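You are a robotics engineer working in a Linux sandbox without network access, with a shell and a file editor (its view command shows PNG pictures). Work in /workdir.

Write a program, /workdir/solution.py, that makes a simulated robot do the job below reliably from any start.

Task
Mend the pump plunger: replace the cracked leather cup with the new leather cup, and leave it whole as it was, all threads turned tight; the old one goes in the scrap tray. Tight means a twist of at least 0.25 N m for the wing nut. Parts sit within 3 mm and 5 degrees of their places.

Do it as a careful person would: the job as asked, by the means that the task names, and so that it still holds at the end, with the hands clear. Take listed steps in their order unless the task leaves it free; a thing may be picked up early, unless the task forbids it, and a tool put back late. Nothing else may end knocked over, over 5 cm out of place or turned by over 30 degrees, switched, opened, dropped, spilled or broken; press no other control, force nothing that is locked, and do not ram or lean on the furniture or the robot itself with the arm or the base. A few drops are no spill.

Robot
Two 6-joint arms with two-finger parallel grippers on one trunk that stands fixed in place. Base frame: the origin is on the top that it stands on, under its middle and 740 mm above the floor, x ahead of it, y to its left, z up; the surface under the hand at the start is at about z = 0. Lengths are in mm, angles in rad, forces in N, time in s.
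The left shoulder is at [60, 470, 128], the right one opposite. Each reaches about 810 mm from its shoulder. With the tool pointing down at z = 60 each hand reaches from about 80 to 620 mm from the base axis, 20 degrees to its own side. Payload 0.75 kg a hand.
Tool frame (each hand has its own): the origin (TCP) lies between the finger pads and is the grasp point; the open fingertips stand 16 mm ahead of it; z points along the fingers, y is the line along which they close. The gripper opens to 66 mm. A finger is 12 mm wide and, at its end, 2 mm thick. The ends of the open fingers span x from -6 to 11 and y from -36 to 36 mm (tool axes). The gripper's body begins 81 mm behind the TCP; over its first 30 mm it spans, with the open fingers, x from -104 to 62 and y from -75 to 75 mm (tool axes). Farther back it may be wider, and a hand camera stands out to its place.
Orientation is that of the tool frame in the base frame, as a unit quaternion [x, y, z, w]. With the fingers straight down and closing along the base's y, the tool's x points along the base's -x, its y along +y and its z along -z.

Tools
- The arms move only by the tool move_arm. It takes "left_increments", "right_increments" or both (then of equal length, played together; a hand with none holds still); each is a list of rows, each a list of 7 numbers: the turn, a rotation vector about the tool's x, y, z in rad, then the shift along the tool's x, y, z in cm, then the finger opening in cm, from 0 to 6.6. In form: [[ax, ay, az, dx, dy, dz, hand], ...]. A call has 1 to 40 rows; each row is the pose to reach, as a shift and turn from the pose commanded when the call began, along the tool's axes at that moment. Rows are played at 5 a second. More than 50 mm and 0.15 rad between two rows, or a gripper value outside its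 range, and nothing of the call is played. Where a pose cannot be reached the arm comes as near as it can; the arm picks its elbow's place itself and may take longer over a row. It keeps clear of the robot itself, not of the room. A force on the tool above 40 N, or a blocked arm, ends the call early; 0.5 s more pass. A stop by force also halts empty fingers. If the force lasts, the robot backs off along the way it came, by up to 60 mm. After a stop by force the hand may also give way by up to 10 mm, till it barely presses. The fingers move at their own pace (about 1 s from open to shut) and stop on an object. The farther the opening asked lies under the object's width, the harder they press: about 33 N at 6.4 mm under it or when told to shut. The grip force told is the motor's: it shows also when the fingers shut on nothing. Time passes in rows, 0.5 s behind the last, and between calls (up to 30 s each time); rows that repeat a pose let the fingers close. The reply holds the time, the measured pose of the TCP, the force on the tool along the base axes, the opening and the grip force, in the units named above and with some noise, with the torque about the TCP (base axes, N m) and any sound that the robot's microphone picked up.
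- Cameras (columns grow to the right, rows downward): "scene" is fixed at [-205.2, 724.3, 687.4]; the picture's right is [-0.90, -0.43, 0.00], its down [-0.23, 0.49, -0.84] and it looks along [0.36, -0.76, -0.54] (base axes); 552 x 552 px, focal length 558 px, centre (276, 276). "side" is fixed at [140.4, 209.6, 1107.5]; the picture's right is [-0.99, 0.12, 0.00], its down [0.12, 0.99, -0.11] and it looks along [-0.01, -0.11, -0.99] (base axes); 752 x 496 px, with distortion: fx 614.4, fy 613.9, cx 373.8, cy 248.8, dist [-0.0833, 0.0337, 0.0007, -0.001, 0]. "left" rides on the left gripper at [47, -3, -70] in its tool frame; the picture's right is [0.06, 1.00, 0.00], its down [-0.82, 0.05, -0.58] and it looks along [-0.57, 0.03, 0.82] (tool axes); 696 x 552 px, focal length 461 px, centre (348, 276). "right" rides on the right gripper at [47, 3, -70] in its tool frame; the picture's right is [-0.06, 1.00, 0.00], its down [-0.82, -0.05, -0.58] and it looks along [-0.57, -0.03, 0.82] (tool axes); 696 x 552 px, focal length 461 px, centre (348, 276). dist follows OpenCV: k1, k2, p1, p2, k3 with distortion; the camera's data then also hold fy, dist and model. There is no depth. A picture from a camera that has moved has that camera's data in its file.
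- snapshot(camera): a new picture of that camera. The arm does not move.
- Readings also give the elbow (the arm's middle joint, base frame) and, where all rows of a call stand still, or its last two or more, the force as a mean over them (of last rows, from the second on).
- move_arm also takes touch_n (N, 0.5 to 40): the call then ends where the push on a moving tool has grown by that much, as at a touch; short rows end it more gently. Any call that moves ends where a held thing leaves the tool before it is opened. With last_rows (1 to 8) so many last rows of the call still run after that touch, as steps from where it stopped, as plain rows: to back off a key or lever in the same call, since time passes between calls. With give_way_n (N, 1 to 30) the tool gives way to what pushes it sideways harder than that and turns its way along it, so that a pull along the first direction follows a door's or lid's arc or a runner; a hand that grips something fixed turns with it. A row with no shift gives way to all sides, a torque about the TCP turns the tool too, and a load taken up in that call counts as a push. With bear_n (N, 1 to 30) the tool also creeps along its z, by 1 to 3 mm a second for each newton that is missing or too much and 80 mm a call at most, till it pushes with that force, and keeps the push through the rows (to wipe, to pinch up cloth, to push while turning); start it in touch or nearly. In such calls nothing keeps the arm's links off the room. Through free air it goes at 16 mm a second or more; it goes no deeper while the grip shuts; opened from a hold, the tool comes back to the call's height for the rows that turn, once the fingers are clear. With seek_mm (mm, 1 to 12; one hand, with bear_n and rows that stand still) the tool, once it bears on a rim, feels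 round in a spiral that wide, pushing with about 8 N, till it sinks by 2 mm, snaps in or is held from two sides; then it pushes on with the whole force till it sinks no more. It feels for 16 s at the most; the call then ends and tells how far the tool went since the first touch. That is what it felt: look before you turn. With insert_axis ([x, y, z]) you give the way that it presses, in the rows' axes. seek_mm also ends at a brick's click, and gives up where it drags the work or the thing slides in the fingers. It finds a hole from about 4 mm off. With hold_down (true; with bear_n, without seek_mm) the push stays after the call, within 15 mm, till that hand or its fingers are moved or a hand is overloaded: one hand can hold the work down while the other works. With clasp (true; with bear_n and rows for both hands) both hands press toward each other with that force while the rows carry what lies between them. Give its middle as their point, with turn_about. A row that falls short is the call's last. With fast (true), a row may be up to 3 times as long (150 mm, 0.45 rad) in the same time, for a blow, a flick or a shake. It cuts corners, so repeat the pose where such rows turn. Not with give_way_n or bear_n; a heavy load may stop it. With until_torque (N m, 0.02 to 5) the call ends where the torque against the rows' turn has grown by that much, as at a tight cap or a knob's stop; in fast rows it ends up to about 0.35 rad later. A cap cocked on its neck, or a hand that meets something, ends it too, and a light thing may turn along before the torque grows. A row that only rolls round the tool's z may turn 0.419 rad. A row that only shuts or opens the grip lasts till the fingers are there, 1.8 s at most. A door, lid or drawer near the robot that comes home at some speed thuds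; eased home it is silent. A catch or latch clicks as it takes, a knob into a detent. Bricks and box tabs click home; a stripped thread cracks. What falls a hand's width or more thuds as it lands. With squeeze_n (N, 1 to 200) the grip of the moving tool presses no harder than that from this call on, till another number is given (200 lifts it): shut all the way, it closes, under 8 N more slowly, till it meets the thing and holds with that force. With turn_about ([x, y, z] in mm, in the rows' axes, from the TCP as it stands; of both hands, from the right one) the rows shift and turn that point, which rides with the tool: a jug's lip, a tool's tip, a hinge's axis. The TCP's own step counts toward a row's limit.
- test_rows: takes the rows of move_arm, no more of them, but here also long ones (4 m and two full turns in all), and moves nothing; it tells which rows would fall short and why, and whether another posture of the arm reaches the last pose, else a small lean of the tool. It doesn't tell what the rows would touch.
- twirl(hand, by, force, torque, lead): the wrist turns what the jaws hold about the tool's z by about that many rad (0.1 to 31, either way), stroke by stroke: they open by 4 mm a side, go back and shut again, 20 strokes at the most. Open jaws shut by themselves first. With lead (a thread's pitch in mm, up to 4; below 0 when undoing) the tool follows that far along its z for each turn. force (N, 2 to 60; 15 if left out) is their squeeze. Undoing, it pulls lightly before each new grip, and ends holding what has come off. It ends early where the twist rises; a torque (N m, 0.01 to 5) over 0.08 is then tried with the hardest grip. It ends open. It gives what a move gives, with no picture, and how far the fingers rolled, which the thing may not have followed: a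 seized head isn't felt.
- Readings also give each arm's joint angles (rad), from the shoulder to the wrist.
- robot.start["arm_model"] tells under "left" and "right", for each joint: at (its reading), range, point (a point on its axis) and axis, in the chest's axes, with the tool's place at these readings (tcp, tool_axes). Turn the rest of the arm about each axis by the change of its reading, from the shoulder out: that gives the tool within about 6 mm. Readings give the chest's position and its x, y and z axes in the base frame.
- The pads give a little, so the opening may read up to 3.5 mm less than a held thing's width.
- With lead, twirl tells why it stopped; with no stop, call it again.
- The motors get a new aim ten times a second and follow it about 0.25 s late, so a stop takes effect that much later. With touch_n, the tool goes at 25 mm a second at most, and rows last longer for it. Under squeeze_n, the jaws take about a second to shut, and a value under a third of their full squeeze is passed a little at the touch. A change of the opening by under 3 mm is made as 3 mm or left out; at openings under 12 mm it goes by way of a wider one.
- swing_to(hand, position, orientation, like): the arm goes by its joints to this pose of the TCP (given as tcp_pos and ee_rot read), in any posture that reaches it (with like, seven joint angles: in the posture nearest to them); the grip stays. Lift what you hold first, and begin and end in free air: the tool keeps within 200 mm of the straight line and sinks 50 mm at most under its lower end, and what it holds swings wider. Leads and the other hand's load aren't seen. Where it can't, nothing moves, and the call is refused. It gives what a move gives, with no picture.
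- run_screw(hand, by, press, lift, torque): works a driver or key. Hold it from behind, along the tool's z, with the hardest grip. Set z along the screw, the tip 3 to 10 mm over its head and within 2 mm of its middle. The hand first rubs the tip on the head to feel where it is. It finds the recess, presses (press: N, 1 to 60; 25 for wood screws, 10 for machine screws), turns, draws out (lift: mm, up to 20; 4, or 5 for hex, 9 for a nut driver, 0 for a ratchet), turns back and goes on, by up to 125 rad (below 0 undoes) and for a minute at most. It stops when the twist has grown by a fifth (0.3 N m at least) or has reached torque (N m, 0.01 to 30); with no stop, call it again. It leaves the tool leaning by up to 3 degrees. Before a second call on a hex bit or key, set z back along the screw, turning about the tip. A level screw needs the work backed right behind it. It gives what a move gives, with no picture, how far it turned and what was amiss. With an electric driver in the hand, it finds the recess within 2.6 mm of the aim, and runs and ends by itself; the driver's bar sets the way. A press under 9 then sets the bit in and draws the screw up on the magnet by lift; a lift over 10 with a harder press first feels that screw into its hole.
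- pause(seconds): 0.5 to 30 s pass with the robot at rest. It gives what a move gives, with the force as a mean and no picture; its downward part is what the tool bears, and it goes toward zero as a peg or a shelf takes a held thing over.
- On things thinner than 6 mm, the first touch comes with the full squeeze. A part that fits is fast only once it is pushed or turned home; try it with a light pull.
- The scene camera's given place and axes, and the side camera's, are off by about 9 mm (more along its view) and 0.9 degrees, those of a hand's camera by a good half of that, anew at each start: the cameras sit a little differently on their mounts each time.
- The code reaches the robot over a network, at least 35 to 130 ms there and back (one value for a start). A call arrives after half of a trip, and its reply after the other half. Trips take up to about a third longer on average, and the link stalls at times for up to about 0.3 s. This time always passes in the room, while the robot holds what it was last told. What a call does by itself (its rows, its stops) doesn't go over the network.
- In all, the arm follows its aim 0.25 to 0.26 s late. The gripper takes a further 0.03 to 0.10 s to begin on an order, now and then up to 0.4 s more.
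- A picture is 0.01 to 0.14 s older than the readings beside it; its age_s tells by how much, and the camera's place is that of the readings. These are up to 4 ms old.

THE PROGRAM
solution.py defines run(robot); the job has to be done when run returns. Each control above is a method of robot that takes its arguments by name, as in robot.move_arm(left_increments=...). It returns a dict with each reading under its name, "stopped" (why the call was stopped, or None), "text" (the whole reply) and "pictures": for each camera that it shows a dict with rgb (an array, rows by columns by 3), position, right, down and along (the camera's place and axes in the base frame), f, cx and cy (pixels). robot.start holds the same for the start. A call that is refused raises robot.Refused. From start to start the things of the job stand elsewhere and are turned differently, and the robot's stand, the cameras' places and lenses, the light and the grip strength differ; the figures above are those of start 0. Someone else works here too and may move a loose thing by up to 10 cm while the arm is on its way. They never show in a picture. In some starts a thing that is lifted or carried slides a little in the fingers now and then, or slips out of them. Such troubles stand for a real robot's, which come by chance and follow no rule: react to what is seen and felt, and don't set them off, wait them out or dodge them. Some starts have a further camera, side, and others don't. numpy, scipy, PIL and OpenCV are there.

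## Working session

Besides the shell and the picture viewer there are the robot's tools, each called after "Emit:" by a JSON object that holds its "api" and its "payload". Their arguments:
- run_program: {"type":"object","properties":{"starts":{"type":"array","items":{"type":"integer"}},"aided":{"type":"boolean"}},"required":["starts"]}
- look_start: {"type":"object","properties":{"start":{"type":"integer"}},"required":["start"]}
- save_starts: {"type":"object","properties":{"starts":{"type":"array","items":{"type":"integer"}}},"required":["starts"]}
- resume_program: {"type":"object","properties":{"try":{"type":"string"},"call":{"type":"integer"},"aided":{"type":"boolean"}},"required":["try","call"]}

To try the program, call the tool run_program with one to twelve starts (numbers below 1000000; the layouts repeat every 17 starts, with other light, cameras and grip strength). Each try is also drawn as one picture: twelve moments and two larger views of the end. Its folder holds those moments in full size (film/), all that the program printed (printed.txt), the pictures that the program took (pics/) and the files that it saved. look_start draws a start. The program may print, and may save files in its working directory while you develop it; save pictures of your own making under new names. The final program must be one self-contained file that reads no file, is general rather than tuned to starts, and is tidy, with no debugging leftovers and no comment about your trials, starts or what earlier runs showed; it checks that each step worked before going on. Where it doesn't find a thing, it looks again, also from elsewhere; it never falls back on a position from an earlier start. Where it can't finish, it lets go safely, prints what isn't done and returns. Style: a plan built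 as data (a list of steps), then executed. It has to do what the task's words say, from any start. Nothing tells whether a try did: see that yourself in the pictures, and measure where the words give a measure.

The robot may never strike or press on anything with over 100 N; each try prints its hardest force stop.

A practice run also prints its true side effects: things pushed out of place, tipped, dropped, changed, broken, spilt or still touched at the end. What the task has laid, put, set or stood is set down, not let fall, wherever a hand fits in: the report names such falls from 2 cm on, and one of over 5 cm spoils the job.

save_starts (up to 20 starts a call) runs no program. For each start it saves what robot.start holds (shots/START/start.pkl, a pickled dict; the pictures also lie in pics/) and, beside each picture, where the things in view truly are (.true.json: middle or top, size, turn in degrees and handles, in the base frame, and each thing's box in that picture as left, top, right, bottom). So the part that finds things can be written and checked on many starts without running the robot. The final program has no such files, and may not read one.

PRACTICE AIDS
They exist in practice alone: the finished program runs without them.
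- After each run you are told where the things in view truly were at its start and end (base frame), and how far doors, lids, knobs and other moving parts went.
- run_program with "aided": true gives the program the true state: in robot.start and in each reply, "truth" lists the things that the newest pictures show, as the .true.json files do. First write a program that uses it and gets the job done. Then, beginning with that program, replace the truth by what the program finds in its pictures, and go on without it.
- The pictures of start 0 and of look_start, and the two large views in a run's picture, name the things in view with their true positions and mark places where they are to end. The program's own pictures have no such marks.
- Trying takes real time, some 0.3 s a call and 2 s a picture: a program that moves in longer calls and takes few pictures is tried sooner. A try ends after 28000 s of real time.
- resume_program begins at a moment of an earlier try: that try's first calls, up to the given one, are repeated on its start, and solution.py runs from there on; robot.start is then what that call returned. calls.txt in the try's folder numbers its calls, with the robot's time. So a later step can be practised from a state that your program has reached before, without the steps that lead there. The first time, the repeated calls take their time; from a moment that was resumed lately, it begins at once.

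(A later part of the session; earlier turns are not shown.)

Emit:
{"api": "run_program", "payload": {"starts": [0,3], "aided": true}}

```text
start 0: the program ran to its end; ended at 25 s after 13 calls; force stops 0; side effects: none; picture: runs/015_start0/film.png
truly, at the start (base frame, mm): new leather cup middle [84.0, 110.0, 9.0], turned 133.0 degrees; follower plate middle [184.0, 42.0, 130.0], turned 135.0 degrees; spacer collar middle [184.0, 42.0, 144.0], turned 135.0 degrees; wing nut middle [184.0, 42.0, 163.0], turned 135.0 degrees; cracked leather cup middle [184.0, 42.0, 113.0], turned 135.0 degrees; scrap top [294.0, -137.0, 4.0], turned 121.0 degrees; scrap tray middle [294.0, -137.0, 14.0], turned 121.0 degrees; pump grease tin middle [240.0, -325.0, 35.0], turned 155.0 degrees; pipe paste tin middle [71.0, -212.0, 25.0], turned 155.0 degrees
truly, at the end (base frame, mm): new leather cup middle [84.0, 110.0, 9.0], turned 133.0 degrees; follower plate middle [184.0, 42.0, 130.0], turned 135.0 degrees; spacer collar middle [184.0, 42.0, 144.0], turned 135.0 degrees; wing nut middle [184.0, 42.0, 163.0], turned 135.0 degrees; cracked leather cup middle [184.0, 42.0, 113.0], turned 135.0 degrees; scrap top [294.0, -137.0, 4.0], turned 121.0 degrees; pump grease tin middle [240.0, -325.0, 35.0], turned 155.0 degrees; scrap tray middle [294.0, -137.0, 14.0], turned 121.0 degrees; pipe paste tin middle [71.0, -212.0, 25.0], turned 155.0 degrees; leaflet middle [-187.0, -62.0, 133.0], turned 138.0 degrees
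The plunger is mended.

start 3: the program ran to its end; ended at 27 s after 12 calls; force stops 0; side effects: none; picture: runs/015_start3/film.png
truly, at the start (base frame, mm): new leather cup middle [144.0, 72.0, 9.0], turned 70.0 degrees; follower plate middle [170.0, 184.0, 130.0], turned -135.0 degrees; spacer collar middle [170.0, 184.0, 144.0], turned -135.0 degrees; wing nut middle [170.0, 184.0, 163.0], turned -135.0 degrees; cracked leather cup middle [170.0, 184.0, 113.0], turned -135.0 degrees; scrap top [268.0, 295.0, 4.0], turned -136.0 degrees; scrap tray middle [268.0, 295.0, 14.0], turned -136.0 degrees; pump grease tin middle [537.0, 240.0, 35.0], turned -115.0 degrees; pipe paste tin middle [424.0, 71.0, 25.0], turned -115.0 degrees; leaflet middle [201.0, -118.0, 133.0], turned -140.0 degrees
truly, at the end (base frame, mm): new leather cup middle [144.0, 72.0, 9.0], turned 70.0 degrees; follower plate middle [170.0, 184.0, 130.0], turned -135.0 degrees; spacer collar middle [170.0, 184.0, 144.0], turned -135.0 degrees; wing nut middle [170.0, 184.0, 163.0], turned -135.0 degrees; cracked leather cup middle [170.0, 184.0, 113.0], turned -135.0 degrees; scrap top [268.0, 295.0, 4.0], turned -136.0 degrees; scrap tray middle [268.0, 295.0, 14.0], turned -136.0 degrees; leaflet middle [201.0, -118.0, 133.0], turned -140.0 degrees; pipe paste tin middle [424.0, 71.0, 25.0], turned -115.0 degrees
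The plunger is mended.
```

```bash
cd /workdir; ls; ls runs | tail -5; cat runs/015_start0/out.txt | head -80; echo ------; cat runs/015_start3/out.txt | head -80
```

```text
dev
old
pics
runs
shots
solution.py
src
start0
v
012_start0
013_start0
014_start0
015_start0
015_start3
=== #0 find the vise t=0.0
#0   route right via [ 283. -291.  326.] to [ 300. -470.  325.] roll 0.00 gaps 80..80..97 stretch 0.77
#0-1 park [R] -> None [ 300.1 -472.1  320.3] roll 0.01 F[0. 0. 3.] Mz -0.05 op 66.0 
#1   route left via [196. 146. 325.] to [124. 183. 325.] roll 0.00 gaps 79..79..99 stretch 0.81
#1-2 face [L, [157.48  33.01  30.  ], 0, 325.00] -> None [121.8 182.4 324.9] roll 0.01 F[ 1. -4.  2.] Mz -0.01 op 66.0 
#3   cal left n 1 pts 129/142 med 0.25 moved [-8.9  -1.36  1.73] Fit([180.24  35.65   0.  ] yaw -134 tilt 0.0 sh 0.00) [ 0.12 -0.16 -0.15  2.51  0.05 -0.28]
#3   route left via [ 93. 164. 327.] to [ 73. 146. 325.] roll 0.73 gaps 99..55..55 stretch 0.85
#3-4 face [L, [180.24  35.65  30.  ], 1.30, 325.00] -> None [ 76.  148.9 325. ] roll 0.72 F[ 0. -0.  1.] Mz -0.02 op 66.0 
#5   cal left n 2 pts 133/147 med 0.30 moved [ 1.88 -0.17 -0.58] Fit([177.33  32.74   0.  ] yaw -136 tilt 0.0 sh 0.00) [-0.02 -0.24  0.03  2.2  -0.17 -2.59]
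#5   route left via [194. 130. 325.] to [310. 111. 325.] roll -1.65 gaps 60..60..72 stretch 0.97
#5-6 face [L, [177.33  32.74  30.  ], -1.30, 325.00] -> None [312.6 113.3 322.7] roll -1.65 F[-6.  7. -7.] Mz 0.03 op 66.0 
#7   cal left n 3 pts 135/136 med 0.39 moved [-0.16  0.01 -1.06] Fit([179.97  35.61   0.  ] yaw -135 tilt 0.0 sh 0.00) [ 0.02 -0.07 -0.07  2.13  0.08 -1.17]
#9-9 spot [new cup, [view, view, view, view], [200.   0.   0.], 750] -> Fit([ 80.2  103.55  -0.08] yaw -0 tilt 0.0 sh 0.95)   TRUE [84.0, 110.0] z0.0 yaw 133.0 tilt 0
#9-9 spot [scrap tray, [view, view, view, view], [200.   0.   0.], 750] -> Fit([ 290. -146.    0.] yaw 120 tilt 0.0 sh 0.98)   TRUE [294.0, -137.0] z0.0 yaw 121.0 tilt 0
#9   route left via [256. 102. 322.] to [199.  90. 230.] roll -0.68 gaps -9..-9..38 stretch 0.83
#9-10 face [L, [179.97  35.61 110.  ], -1.00, 230] -> None [199.4  90.1 226.7] roll -0.69 F[ 3. -8.  2.] Mz 0.02 op 66.0 
#11   cal left n 4 pts 195/216 med 0.29 moved [ 1.94 -0.08  0.98]  [-0.33  0.03 -0.36  2.39  0.3  -1.5 ]
#11   route left via [128. 143. 230.] to [125.  53. 230.] roll 1.11 gaps 37..37..38 stretch 0.86
#11-12 face [L, [179.97  35.61 110.  ], 1.00, 230] -> None [123.2  49.4 230.8] roll 1.12 F[-0.  7. -4.] Mz -0.02 op 66.0 
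#13   cal left n 5 pts 181/212 med 0.34 moved [-0.88 -1.14  0.04]  [-0.09  0.11 -0.66  2.19  0.58 -1.24]
=== #13 find the new cup t=24.7
=== #13 find the scrap tray t=24.7
=== #13 parking t=24.7
#13-13 parking [[L], [179.97  35.61   0.  ]] -> [150. 190.   0.]  
#13-13 parking [[L], [179.97  35.61   0.  ]] -> [270. 170.   0.]  
#13-13 parking [[L], [179.97  35.61   0.  ]] -> [ 30. 200.   0.]  
PRINT The plunger is mended.
------
=== #0 find the vise t=0.0
#0-0 park [R] -> None [ 300.7 -470.1  325.3] roll 0.00 F[-1. -1. -1.] Mz 0.00 op 65.9 
#0   route left via [226. 326. 350.] to [180. 334. 325.] roll -0.74 gaps 99..90..90 stretch 0.72
#0-1 face [L, [177.07 180.15  30.  ], 0, 325.00] -> None [178.9 334.7 325.3] roll -0.74 F[ 2. -1.  4.] Mz -0.05 op 65.9 
#2   cal left n 1 pts 140/145 med 0.23 moved [ 4.63 -1.06  1.67] Fit([170.49 185.51   0.  ] yaw -47 tilt 0.0 sh 0.00) [-0.02 -0.16 -0.19 -0.83 -1.2   0.11]
#2   route left via [101. 252. 327.] to [ 17. 170. 325.] roll 1.81 gaps 90..60..60 stretch 0.82
#2-3 face [L, [170.49 185.51  30.  ], 1.30, 325.00] -> None [ 17.3 170.8 321.4] roll 1.81 F[ 0. -0. -0.] Mz 0.02 op 65.9 
#4   cal left n 2 pts 136/144 med 0.24 moved [-0.72 -5.02 -1.86] Fit([179.15 181.48   0.  ] yaw -45 tilt 0.0 sh 0.00) [ 0.03  0.65 -0.69 -0.91 -1.57  2.1 ]
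#4   route left via [158. 221. 325.] to [300. 276. 325.] roll -1.80 gaps 55..55..99 stretch 0.83
#4-5 face [L, [179.15 181.48  30.  ], -1.30, 325.00] -> None [303.5 275.8 323.2] roll -1.80 F[-4.  3. -5.] Mz 0.01 op 65.9 
#6   cal left n 3 pts 137/142 med 0.24 moved [-1.56  1.05  0.29] Fit([177.63 183.82   0.  ] yaw -45 tilt 0.0 sh 0.00) [-0.    0.36 -0.49 -0.82 -1.44  2.31]
#8-8 spot [new cup, [view, view, view, view], [200.   0.   0.], 750] -> Fit([152.74  72.23   0.06] yaw -0 tilt 0.0 sh 0.98)   TRUE [144.0, 72.0] z0.0 yaw 70.0 tilt 0
#8-8 spot [scrap tray, [view, view, view, view], [200.   0.   0.], 750] -> Fit([274. 294.   0.] yaw 45 tilt 0.0 sh 0.97)   TRUE [268.0, 295.0] z0.0 yaw -136.0 tilt 0
#8   route left via [256. 254. 324.] to [211. 231. 230.] roll -1.17 gaps 99..43..43 stretch 0.68
#8-9 face [L, [177.63 183.82 110.  ], -1.00, 230] -> None [210.2 229.2 231.8] roll -1.17 F[ 3. -5.  3.] Mz 0.00 op 65.9 
#10   cal left n 4 pts 217/225 med 0.28 moved [-0.22  0.42 -0.19]  [ 0.04  0.25 -0.3  -0.82 -1.62  2.36]
#10   route left via [136. 286. 232.] to [121. 194. 230.] roll 1.17 gaps 43..43..43 stretch 0.68
#10-11 face [L, [177.63 183.82 110.  ], 1.00, 230] -> None [122.6 194.3 227.5] roll 1.17 F[-0.  2. -1.] Mz 0.01 op 65.9 
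#12   cal left n 5 pts 185/210 med 0.31 moved [-0.59 -0.39 -0.09]  [ 0.39  0.33 -0.47 -0.96 -1.43  2.73]
=== #12 find the new cup t=26.8
=== #12 find the scrap tray t=26.8
=== #12 parking t=26.8
#12-12 parking [[L], [177.63 183.82   0.  ]] -> [ 50. 130.   0.]  
#12-12 parking [[L], [177.63 183.82   0.  ]] -> [ 20. 240.   0.]  
#12-12 parking [[L], [177.63 183.82   0.  ]] -> [370. 190.   0.]  
PRINT The plunger is mended.
```

```bash
cd /workdir; cat src/a_head.py src/b_shapes.py src/c_view.py
```

```text
"""Mend the pump plunger: swap the cracked leather cup for the new one.

Lengths are in mm, angles in rad. A pose is a pair (R, p) in the base frame. A hand's
yaw is the bearing of its camera side; a thing's place is the middle of its underside.
"""
import copy
from collections import namedtuple
from functools import cached_property

import cv2
import numpy as np
from scipy import ndimage
from scipy.spatial.transform import Rotation

DEG = np.pi / 180
UP = np.array([0.0, 0.0, 1.0])


class Trouble(Exception):
    """A step did not work."""


# ---------------------------------------------------------------- geometry

def turn(vector):
    return cv2.Rodrigues(np.array(vector, float))[0]


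def turn_of(R):
    return Rotation.from_matrix(R).as_rotvec()


def wrap(angle, period=2 * np.pi):
    return (angle + period / 2) % period - period / 2


def heading(angle):
    return np.array([np.cos(angle), np.sin(angle), 0.0])


def bearing(vector):
    return np.arctan2(vector[1], vector[0])


def apart(a, b):
    """Distance in the plan view."""
    return np.hypot(a[0] - b[0], a[1] - b[1])


def at_height(point, z):
    return np.array([point[0], point[1], z], float)


def square_grid(centre, reach, cell):
    span = np.arange(-reach, reach + cell, cell)
    return np.dstack(np.meshgrid(centre[0] + span, centre[1] + span, indexing="ij"))


def robust_fit(residuals, start, sigma, centre=None, scale=1.0, rounds=4):
    """Gauss-Newton with Cauchy weights and a normal prior of spread sigma."""
    x = np.array(start, float)
    sigma = np.asarray(sigma, float)
    centre = x.copy() if centre is None else centre
    for _ in range(rounds):
        r, weight = residuals(x)
        J = np.column_stack([(residuals(x + step * 1e-4)[0] - r) * 1e4 for step in np.diag(sigma)])
        w = weight / (1 + (r / scale) ** 2)
        step = np.linalg.solve(J.T @ (J * w[:, None]) + np.eye(len(x)),
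                               J.T @ (w * r) + (x - centre) / sigma)
        x -= step * sigma
    return x


class Fit(namedtuple("Fit", "R p share")):
    """A thing's pose, and the share of its outline that a picture bears out."""

    @property
    def yaw(self):
        return bearing(self.R[:, 0])

    @property
    def tilt(self):
        return np.arccos(min(abs(self.R[2, 2]), 1.0))


def upright(p, yaw=0.0, share=0.0):
    return Fit(turn(UP * yaw), np.array(p, float), share)


# ---------------------------------------------------------------- shapes
# A shape is a list of convex solids (points, colour), lowest first. The colour names the
# picture signal that rises into the solid; a "rim" is any edge, and None only hides others.

def rounded_box(x, y, z, radius):
    bounds = np.array([x, y, z], float)
    ways = [heading(a * DEG) * np.cos(b * DEG) + UP * np.sin(b * DEG)
            for b in (0, 30, 60) for a in (0, 30, 60, 90)] + [UP]
    corner = np.diff(bounds).ravel() / 2 - radius + radius * np.array(ways)
    signs = [(a, b, c) for a in (-1, 1) for b in (-1, 1) for c in (-1, 1)]
    return np.concatenate([bounds.mean(1) + corner * sign for sign in signs])


def lathe(*profile):
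    """Rings of (radius, z)."""
    ring = np.array([heading(a) for a in np.arange(0, 360, 5) * DEG])
    return np.concatenate([ring * radius + UP * z for radius, z in profile])


def wing(side):
    outline = [(8, 1), (18.7, 6.3), (26.9, 17.2), (26.9, 21.5), (21.1, 26.5), (17.5, 23.8), (8, 14.5)]
    return np.array([(side * r, y, z) for r, z in outline for y in (-2.25, 2.25)], float)


def placed(shape, R, p):
    return [(points @ R.T + p, colour) for points, colour in shape]


def fingers(opening):
    """Both fingers in the tool frame, as the hand camera sees their outline."""
    corners = np.array([(16.5, 20.3, -26.2), (8.3, 0.27, 16.5), (-1.5, -0.21, 15.3), (-22.7, 5.87, -41.3)])
    return [(corners + [0, opening / 2, 0]) * [1, side, 1] for side in (-1, 1)]


NUT, COLLAR, PLATE, OLD_CUP, NEW_CUP, TRAY = (
    "wing nut", "collar", "follower plate", "cracked cup", "new cup", "scrap tray")

# A part: its shape, the colour, radius and height of the patch by which it is spotted, its
# radius and height, the heights of its bore's mouth and of its seat on the rod, the force
# to grip it with and the openings that then tell of a proper hold.
Kind = namedtuple("Kind", "shape colour patch bulk mouth seat squeeze width")
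CUP = lathe((29.1, 0), (29.1, 12), (28.3, 15), (25, 18))
KINDS = {
    NUT: Kind([(lathe((11.9, 0), (10, 15.2)), "dark"), (wing(1), "dark"), (wing(-1), "dark")],
              "dark", (11, 10), (27, 27), 0, 150.0, 200, (18.5, 24.5)),
    COLLAR: Kind([(lathe((12.8, 0.5), (12.8, 11)), "rim"), (lathe((6.5, 12)), "rim")],
                 "steel", (13, 11), (13, 12), 0, 138.0, 25, (21, 27)),
    PLATE: Kind([(lathe((23.9, 1.5), (23.9, 8), (22.7, 10)), "brass"), (lathe((12, 16)), "rim"), (lathe((6.5, 16)), "rim")],
                "brass", (24, 9), (24, 16), 0, 122.0, 25, (41, 49)),
    OLD_CUP: Kind([(CUP, "dark"), (lathe((6.4, 18)), "rim")], "worn", (29, 13), (29, 18), 15, 104.0, 12, (48, 60)),
    NEW_CUP: Kind([(CUP, "orange"), (lathe((6.4, 18)), "rim")], "orange", (29, 13), (29, 18), 15, 104.0, 12, (48, 60)),
}
STUD_TOP = 163.9
THREAD_TOP = 160.4
PITCH = 1.75
TRAY_FLOOR = 4.0

# The vise in its own frame: the plunger rod at the origin, x toward the handle.
VISE = [(rounded_box((-75.8, 86.1), (-50.9, 50.9), (0, 10.9), 4.8), "blue"),
        (rounded_box((-60.5, 75.6), (-28.4, 28.4), (5, 42), 5.6), "blue"),
        (rounded_box((13.9, 40.6), (-40.3, 40.3), (41, 73.7), 4.7), "blue"),
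        (rounded_box((-40.3, -13.9), (-40.3, 40.3), (41, 73.7), 4.7), "blue"),
        (rounded_box((-14, 14), (-42, 42), (50, 75), 1), None),
        (rounded_box((75, 110), (-8, 8), (20, 38), 1), None),
        (rounded_box((92, 108), (-62, 62), (24, 34), 1), None)]


def vise_shape(stack):
    """The vise with these parts on the rod. Loose ones have play, so then the stud counts instead."""
    parts = [solid for name in stack if name != NUT
             for solid in placed(KINDS[name].shape[:1], np.eye(3), UP * KINDS[name].seat)]
    if NUT in stack:
        return VISE + parts + [(lathe((13, 138), (13, 176)), None)]
    below = [(points, None) for points, _ in parts] or [(lathe((23.4, 109), (23.4, 115.2)), "brass")]
    return VISE + below + [(lathe((6.5, 120), (6.5, THREAD_TOP)), None), (lathe((5.0, STUD_TOP)), "rim")]


def squeezed(name, opening):
    """A part's shape between the fingers, where leather gives way."""
    (body, colour), *rest = KINDS[name].shape
    return [(body * [1, min((opening + 1) / 58, 1) if body is CUP else 1, 1], colour), *rest]


# ---------------------------------------------------------------- pictures

class Lens:
    def __init__(self, picture):
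        self.focus = np.array([picture["f"], picture.get("fy") or picture["f"]], float)
        self.centre = np.array([picture["cx"], picture["cy"]], float) - 0.5
        self.dist = picture.get("dist")

    def bend(self, xy):
        if self.dist is None:
            return xy
        k1, k2, p1, p2, k3 = self.dist
        x, y = xy[..., 0], xy[..., 1]
        rr = np.minimum(x * x + y * y, 1.0)
        gain = 1 + rr * (k1 + rr * (k2 + rr * k3))
        return np.stack([x * gain + 2 * p1 * x * y + p2 * (rr + 2 * x * x),
                         y * gain + 2 * p2 * x * y + p1 * (rr + 2 * y * y)], -1)

    def project(self, pose, points):
        local = (points - pose[1]) @ pose[0]
        return self.centre + self.focus * self.bend(local[..., :2] / np.maximum(local[..., 2:], 5))


class Edges:
    """Outline points of a model, each with the edge pixel found for it."""

    def __init__(self, points, pixels, normals, solid, sought):
        self.points, self.pixels, self.normals = points, pixels, normals
        self.solid, self.sought = solid, sought
        self.weights = np.full(len(points), 60 / max(len(points), 15))

    def gaps(self, lens, pose, points=None):
        points = self.points if points is None else points
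        return ((lens.project(pose, points) - self.pixels) * self.normals).sum(1)


def peaks(score, grid, near, reach, spacing, least):
    """Up to three (score, place) maxima within reach of a place."""
    score = score * (np.linalg.norm(grid - near[:2], axis=2) < reach)
    found = []
    while len(found) < 3 and score.max() > least:
        around = np.linalg.norm(grid - grid[np.unravel_index(score.argmax(), score.shape)], axis=2) < spacing
        found.append((score.max(), np.r_[grid[around & (score > 0.93 * score.max())].mean(0), 0]))
        score = score * ~around
    return found


class View:
    """A picture and the best known pose of its camera."""

    def __init__(self, picture):
        self.rgb = np.asarray(picture["rgb"])
        self.lens = Lens(picture)
        axes = np.column_stack([picture["right"], picture["down"], picture["along"]])
        self.pose = Rotation.from_matrix(axes).as_matrix(), np.array(picture["position"], float)
        self.size = np.array(self.rgb.shape[1::-1])
        self.hidden = np.zeros(self.rgb.shape[:2], np.uint8)

    def project(self, points):
        return self.lens.project(self.pose, np.asarray(points, float))

    def sample(self, image, pixels, outside=0.0):
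        return ndimage.map_coordinates(image, [pixels[..., 1], pixels[..., 0]], order=1, cval=outside)

    def hide(self, polygon):
        """Leave this part of the picture, and a little more, out of all fits."""
        corners = [np.round(polygon).astype(np.int32)]
        cv2.fillPoly(self.hidden, corners, 1)
        cv2.polylines(self.hidden, corners, True, 1, 9)

    def shows(self, pixels, border=4):
        inside = ((pixels > border) & (pixels < self.size - 1 - border)).all(-1)
        spots = np.where(inside[..., None], pixels, 0).astype(int)
        return inside & (self.hidden[spots[..., 1], spots[..., 0]] == 0)

    @cached_property
    def signals(self):
        """Images that rise steeply into things of each colour."""
        r, g, b = cv2.split(self.rgb.astype(np.float32))
        total = r + g + b + 30
        maps = {"blue": 4 * np.clip((b - r) / total, -0.2, 0.05), "brass": (r + g - 2 * b) / 200,
                "dark": -np.log(total), "orange": 6 * (r - g) / total, "rim": (g + b) / 240}
        return {name: cv2.GaussianBlur(m, (0, 0), 0.7) for name, m in maps.items()}

    @cached_property
    def colours(self):
        """Masks of each colour, judged against the wood of the table under this light."""
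        r, g, b = cv2.split(cv2.GaussianBlur(self.rgb.astype(np.float32), (0, 0), 1) + 4)
        red, yellow, light = np.log(r / g), np.log(g / b), np.log(r + g + b)
        warm = (red > 0.05) & (red < 0.38) & (yellow > 0.19) & (yellow < 0.55) & (light > 5)
        wood = [np.median(m[warm]) for m in (red, yellow, light)] if warm.sum() > 2000 else (0.2, 0.32, 5.7)
        red, yellow, light = red - wood[0], yellow - wood[1], light - wood[2]
        masks = {"wood": (abs(red) < 0.07) & (abs(yellow) < 0.12) & (light > -0.8),
                 "orange": (abs(red - 0.29) < 0.12) & (abs(yellow - 0.17) < 0.15),
                 "red": (red > 0.25) & (yellow < 0.02),
                 "blue": (red + yellow < -0.88) & (red < -0.35),
                 "brass": (yellow > 0.2) & (abs(red) < 0.17),
                 "dark": (light < -0.4) & (red < -0.12),
                 "worn": (light < -0.1) & (abs(red + 0.07) < 0.12) & (abs(yellow + 0.27) < 0.13),
                 "steel": (light > 0.15) & (yellow < -0.17)}
        masks["ground"] = masks["wood"] | masks["red"]
        return {name: mask.astype(np.float32) for name, mask in masks.items()}

    def share(self, colour, grid, z, inner, outer):
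        """For each point of a square grid, the seen share of a ring round it that has this colour."""
        cell = grid[1, 0, 0] - grid[0, 0, 0]
        pixels = self.project(np.dstack([grid, np.full(grid.shape[:2], z)]))
        seen = self.shows(pixels, 0).astype(np.float32)
        span = np.arange(-(outer // cell), outer // cell + 1) * cell
        radii = np.hypot(*np.meshgrid(span, span))
        ring = ((radii >= inner) & (radii <= outer)).astype(np.float32)
        have, seen = (cv2.filter2D(m, -1, ring / ring.sum(), borderType=cv2.BORDER_CONSTANT)
                      for m in (self.sample(self.colours[colour], pixels) * seen, seen))
        return have / np.maximum(seen, 0.6)

    def outline(self, shape, gap=5.0):
        """Visible points of each solid's outline: (solid, points, pixels, normals)."""
        hulls = []
        for points, _ in shape:
            pixels = self.project(points)
            order = cv2.convexHull(pixels.astype(np.float32), returnPoints=False).ravel()
            corners = pixels[order]
            sides = np.roll(corners, -1, 0) - corners
            lengths = np.maximum(np.linalg.norm(sides, axis=1), 1e-9)
            hulls.append((order, corners, sides, lengths, sides[:, ::-1] * [1, -1] / lengths[:, None]))
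        for i, ((points, colour), (order, corners, sides, lengths, normals)) in enumerate(zip(shape, hulls)):
            if colour is None or not 10 < lengths.sum() < 6000:
                continue
            ends = np.r_[0, np.cumsum(lengths)]
            along = np.linspace(0, ends[-1], max(30, int(ends[-1] / gap)), endpoint=False)
            k = np.searchsorted(ends, along, "right") - 1
            part = ((along - ends[k]) / lengths[k])[:, None]
            a, b = points[order[k]], points[np.roll(order, -1)[k]]
            depth_a, depth_b = [(end - self.pose[1]) @ self.pose[0][:, 2:] for end in (a, b)]
            spots = a + (b - a) * part * depth_a / (part * depth_a + (1 - part) * depth_b)
            pixels = self.project(spots)
            seen = self.shows(pixels)
            for j, (_, others, _, _, outward) in enumerate(hulls):
                if j > i or (j < i and shape[j][1] == colour != "rim"):
                    seen &= (pixels @ outward.T - (others * outward).sum(1)).max(1) > 3
            yield i, spots[seen], pixels[seen], normals[k][seen]

    def nearest_edge(self, colour, pixels, normals, reach):
        """Where the colour's signal falls most steeply along each normal."""
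        steps = np.arange(-reach - 1, reach + 1.01, 0.5)
        line = np.clip(pixels[:, None] + normals[:, None] * steps[:, None], 0, self.size - 1)
        values = self.sample(self.signals[colour], line)
        fall, steps = values[:, :-2] - values[:, 2:], steps[1:-1]
        fall = abs(fall) if colour == "rim" else fall
        best = np.clip(np.argmax(fall * np.exp(-0.5 * (steps / reach) ** 2), 1), 1, len(steps) - 2)
        a, b, c = (fall[np.arange(len(best)), best + k] for k in (-1, 0, 1))
        shift = steps[best] + 0.5 * np.clip(0.5 * (a - c) / np.minimum(a - 2 * b + c, -1e-6), -1, 1)
        return pixels + normals * shift[:, None], b > 0.04

    def edges(self, shape, reach):
        found, sought = [(np.zeros((0, 3)), np.zeros((0, 2)), np.zeros((0, 2)), np.zeros(0, int))], 0
        for i, points, pixels, normals in self.outline(shape):
            sought += len(points)
            if len(points):
                pixels, good = self.nearest_edge(shape[i][1], pixels, normals, reach)
                found.append((points[good], pixels[good], normals[good], np.full(good.sum(), i)))
        return Edges(*map(np.concatenate, zip(*found)), sought)

    def contrast(self, shape, width):
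        """A quick measure of how well the shape's outline parts its colour from the rest."""
        total = 0.0
        for i, _, pixels, normals in self.outline(shape, 8.0):
            inside, outside = (self.sample(self.signals[shape[i][1]], np.clip(pixels + w * normals, 0, self.size - 1))
                               for w in (-width, width))
            total += np.clip(abs(inside - outside) if shape[i][1] == "rim" else inside - outside, -0.4, 0.4).sum()
        return total

    def scale(self, point):
        """Pixels to a millimetre at this point."""
        return self.lens.focus[0] / max((point - self.pose[1]) @ self.pose[0][:, 2], 40)

    def align(self, shape, guess, sigma, reach):
        """Lay the shape on the picture from this pose on; sigma bounds the shift and the turn."""
        def pose(x):
            return turn(x[3:]) @ guess.R, guess.p + x[:3]

        def gaps(x):
            R, p = pose(x)
            return edges.gaps(self.lens, self.pose, points @ R.T + p), edges.weights

        x = np.zeros(6)
        for reach in np.geomspace(max(reach, 4), 3, 4):
            edges = self.edges(placed(shape, *pose(x)), reach)
            if len(edges.points) < 12:
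                return guess._replace(share=0.0)
            points = (edges.points - pose(x)[1]) @ pose(x)[0]
            x = robust_fit(gaps, x, np.maximum(sigma, 1e-4), np.zeros(6), max(reach / 4, 0.6), 3)
        tolerance = max(1.2, 0.4 * self.scale(guess.p))
        return Fit(*pose(x), np.sum(abs(gaps(x)[0]) < tolerance) / max(edges.sought, 30))

    def match(self, shape, guesses, sigma, slack, keep=3):
        """The best fit from the most promising of these guesses, each good to slack mm."""
        reach = min(slack * self.scale(guesses[0].p), 30)
        if len(guesses) > keep:
            guesses = sorted(guesses, key=lambda g: -self.contrast(placed(shape, g.R, g.p), max(reach / 2, 2)))
        return max((self.align(shape, guess, sigma, reach) for guess in guesses[:keep]), key=lambda fit: fit.share)

    def spot_vise(self, near, reach):
        """(score, place) where brass stands over blue."""
        grid = square_grid(near, reach + 70, 5)
        score = self.share("blue", grid, 40, 0, 65) * self.share("brass", grid, 128, 0, 24)
        return peaks(score, grid, near, reach, 100, 0.02)

    def find_vise(self, stack, near, yaws, tilt):
        """The fit of the vise near a place, for a camera whose tilt is known this well."""
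        places = [place for _, place in self.spot_vise(near, 110)] or [near]
        guesses = [upright(places[0] + [x, y, 0], yaw) for yaw in yaws for x in (-7, 7) for y in (-7, 7)]
        return self.match(vise_shape(stack), guesses, [20, 20, 12, tilt, tilt, 0.15], 14, 6)

    def handle_share(self, fit):
        """How much steel shows where the vise at this pose has its handle."""
        bar = np.mgrid[88:112:2, -60:61:2, 29:30].reshape(3, -1).T
        return self.sample(self.colours["steel"], self.project(bar @ fit.R.T + fit.p)).mean()

    def anchor(self, seen, true):
        """Move the camera so that what was seen at one pose stands at its true one."""
        R = true.R @ seen.R.T
        self.pose = R @ self.pose[0], true.p + R @ (self.pose[1] - seen.p)

    def find(self, name, near, reach):
        """The fits of this part standing upright within reach of a place, the best first."""
        kind, level = KINDS[name], near[2]
        radius, height = kind.patch
        grid = square_grid(near, reach + radius + 30, radius / 6)
        score = (self.share(kind.colour, grid, level + height, 0, radius)
                 * self.share("ground", grid, level, 1.25 * radius + 6, 1.25 * radius + 20))
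        yaws = np.arange(0, np.pi, 15 * DEG) if name == NUT else [0.0]
        sigma = [6, 6, 1, 0, 0, 0.2 * (name == NUT)]
        fits = [self.match(kind.shape, [upright(at_height(place, level), yaw) for yaw in yaws], sigma, radius / 4 + 1)
                for _, place in peaks(score, grid, near, reach, 2 * radius, 0.15)]
        return sorted((fit for fit in fits if fit.share > 0.5), key=lambda fit: -fit.share)

    def tray_votes(self, grid):
        """1 where the picture is red over a tray's whole height, -1 where it shows the table."""
        red, wood = ([self.sample(self.colours[colour], self.project(np.dstack([grid, np.full(grid.shape[:2], z)])))
                      for z in (3, 25)] for colour in ("red", "wood"))
        return np.minimum(*red) - np.maximum(*wood)


def find_tray(views, near, reach):
    """The fit of the red rectangle that these pictures agree on; of equal ones, the nearest."""
    grid = square_grid(near, reach + 100, 4)
    votes = np.clip(sum(view.tray_votes(grid) for view in views), -1, 1).astype(np.float32)
    distance = np.linalg.norm(grid - near[:2], axis=2)
    fits = []
    for yaw in np.arange(0, np.pi, 7.5 * DEG):
        kernel = (abs(square_grid((0, 0), 96, 4) @ turn(UP * yaw)[:2, :2]) < (72, 57)).all(2).astype(np.float32)
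        score = cv2.filter2D(votes, -1, kernel / kernel.sum(), borderType=cv2.BORDER_CONSTANT)
        score = np.where(distance < reach, score - 1e-4 * distance, -1)
        fits.append(upright(np.r_[grid[np.unravel_index(score.argmax(), score.shape)], 0], yaw, score.max()))
    return max(fits, key=lambda fit: fit.share)
```

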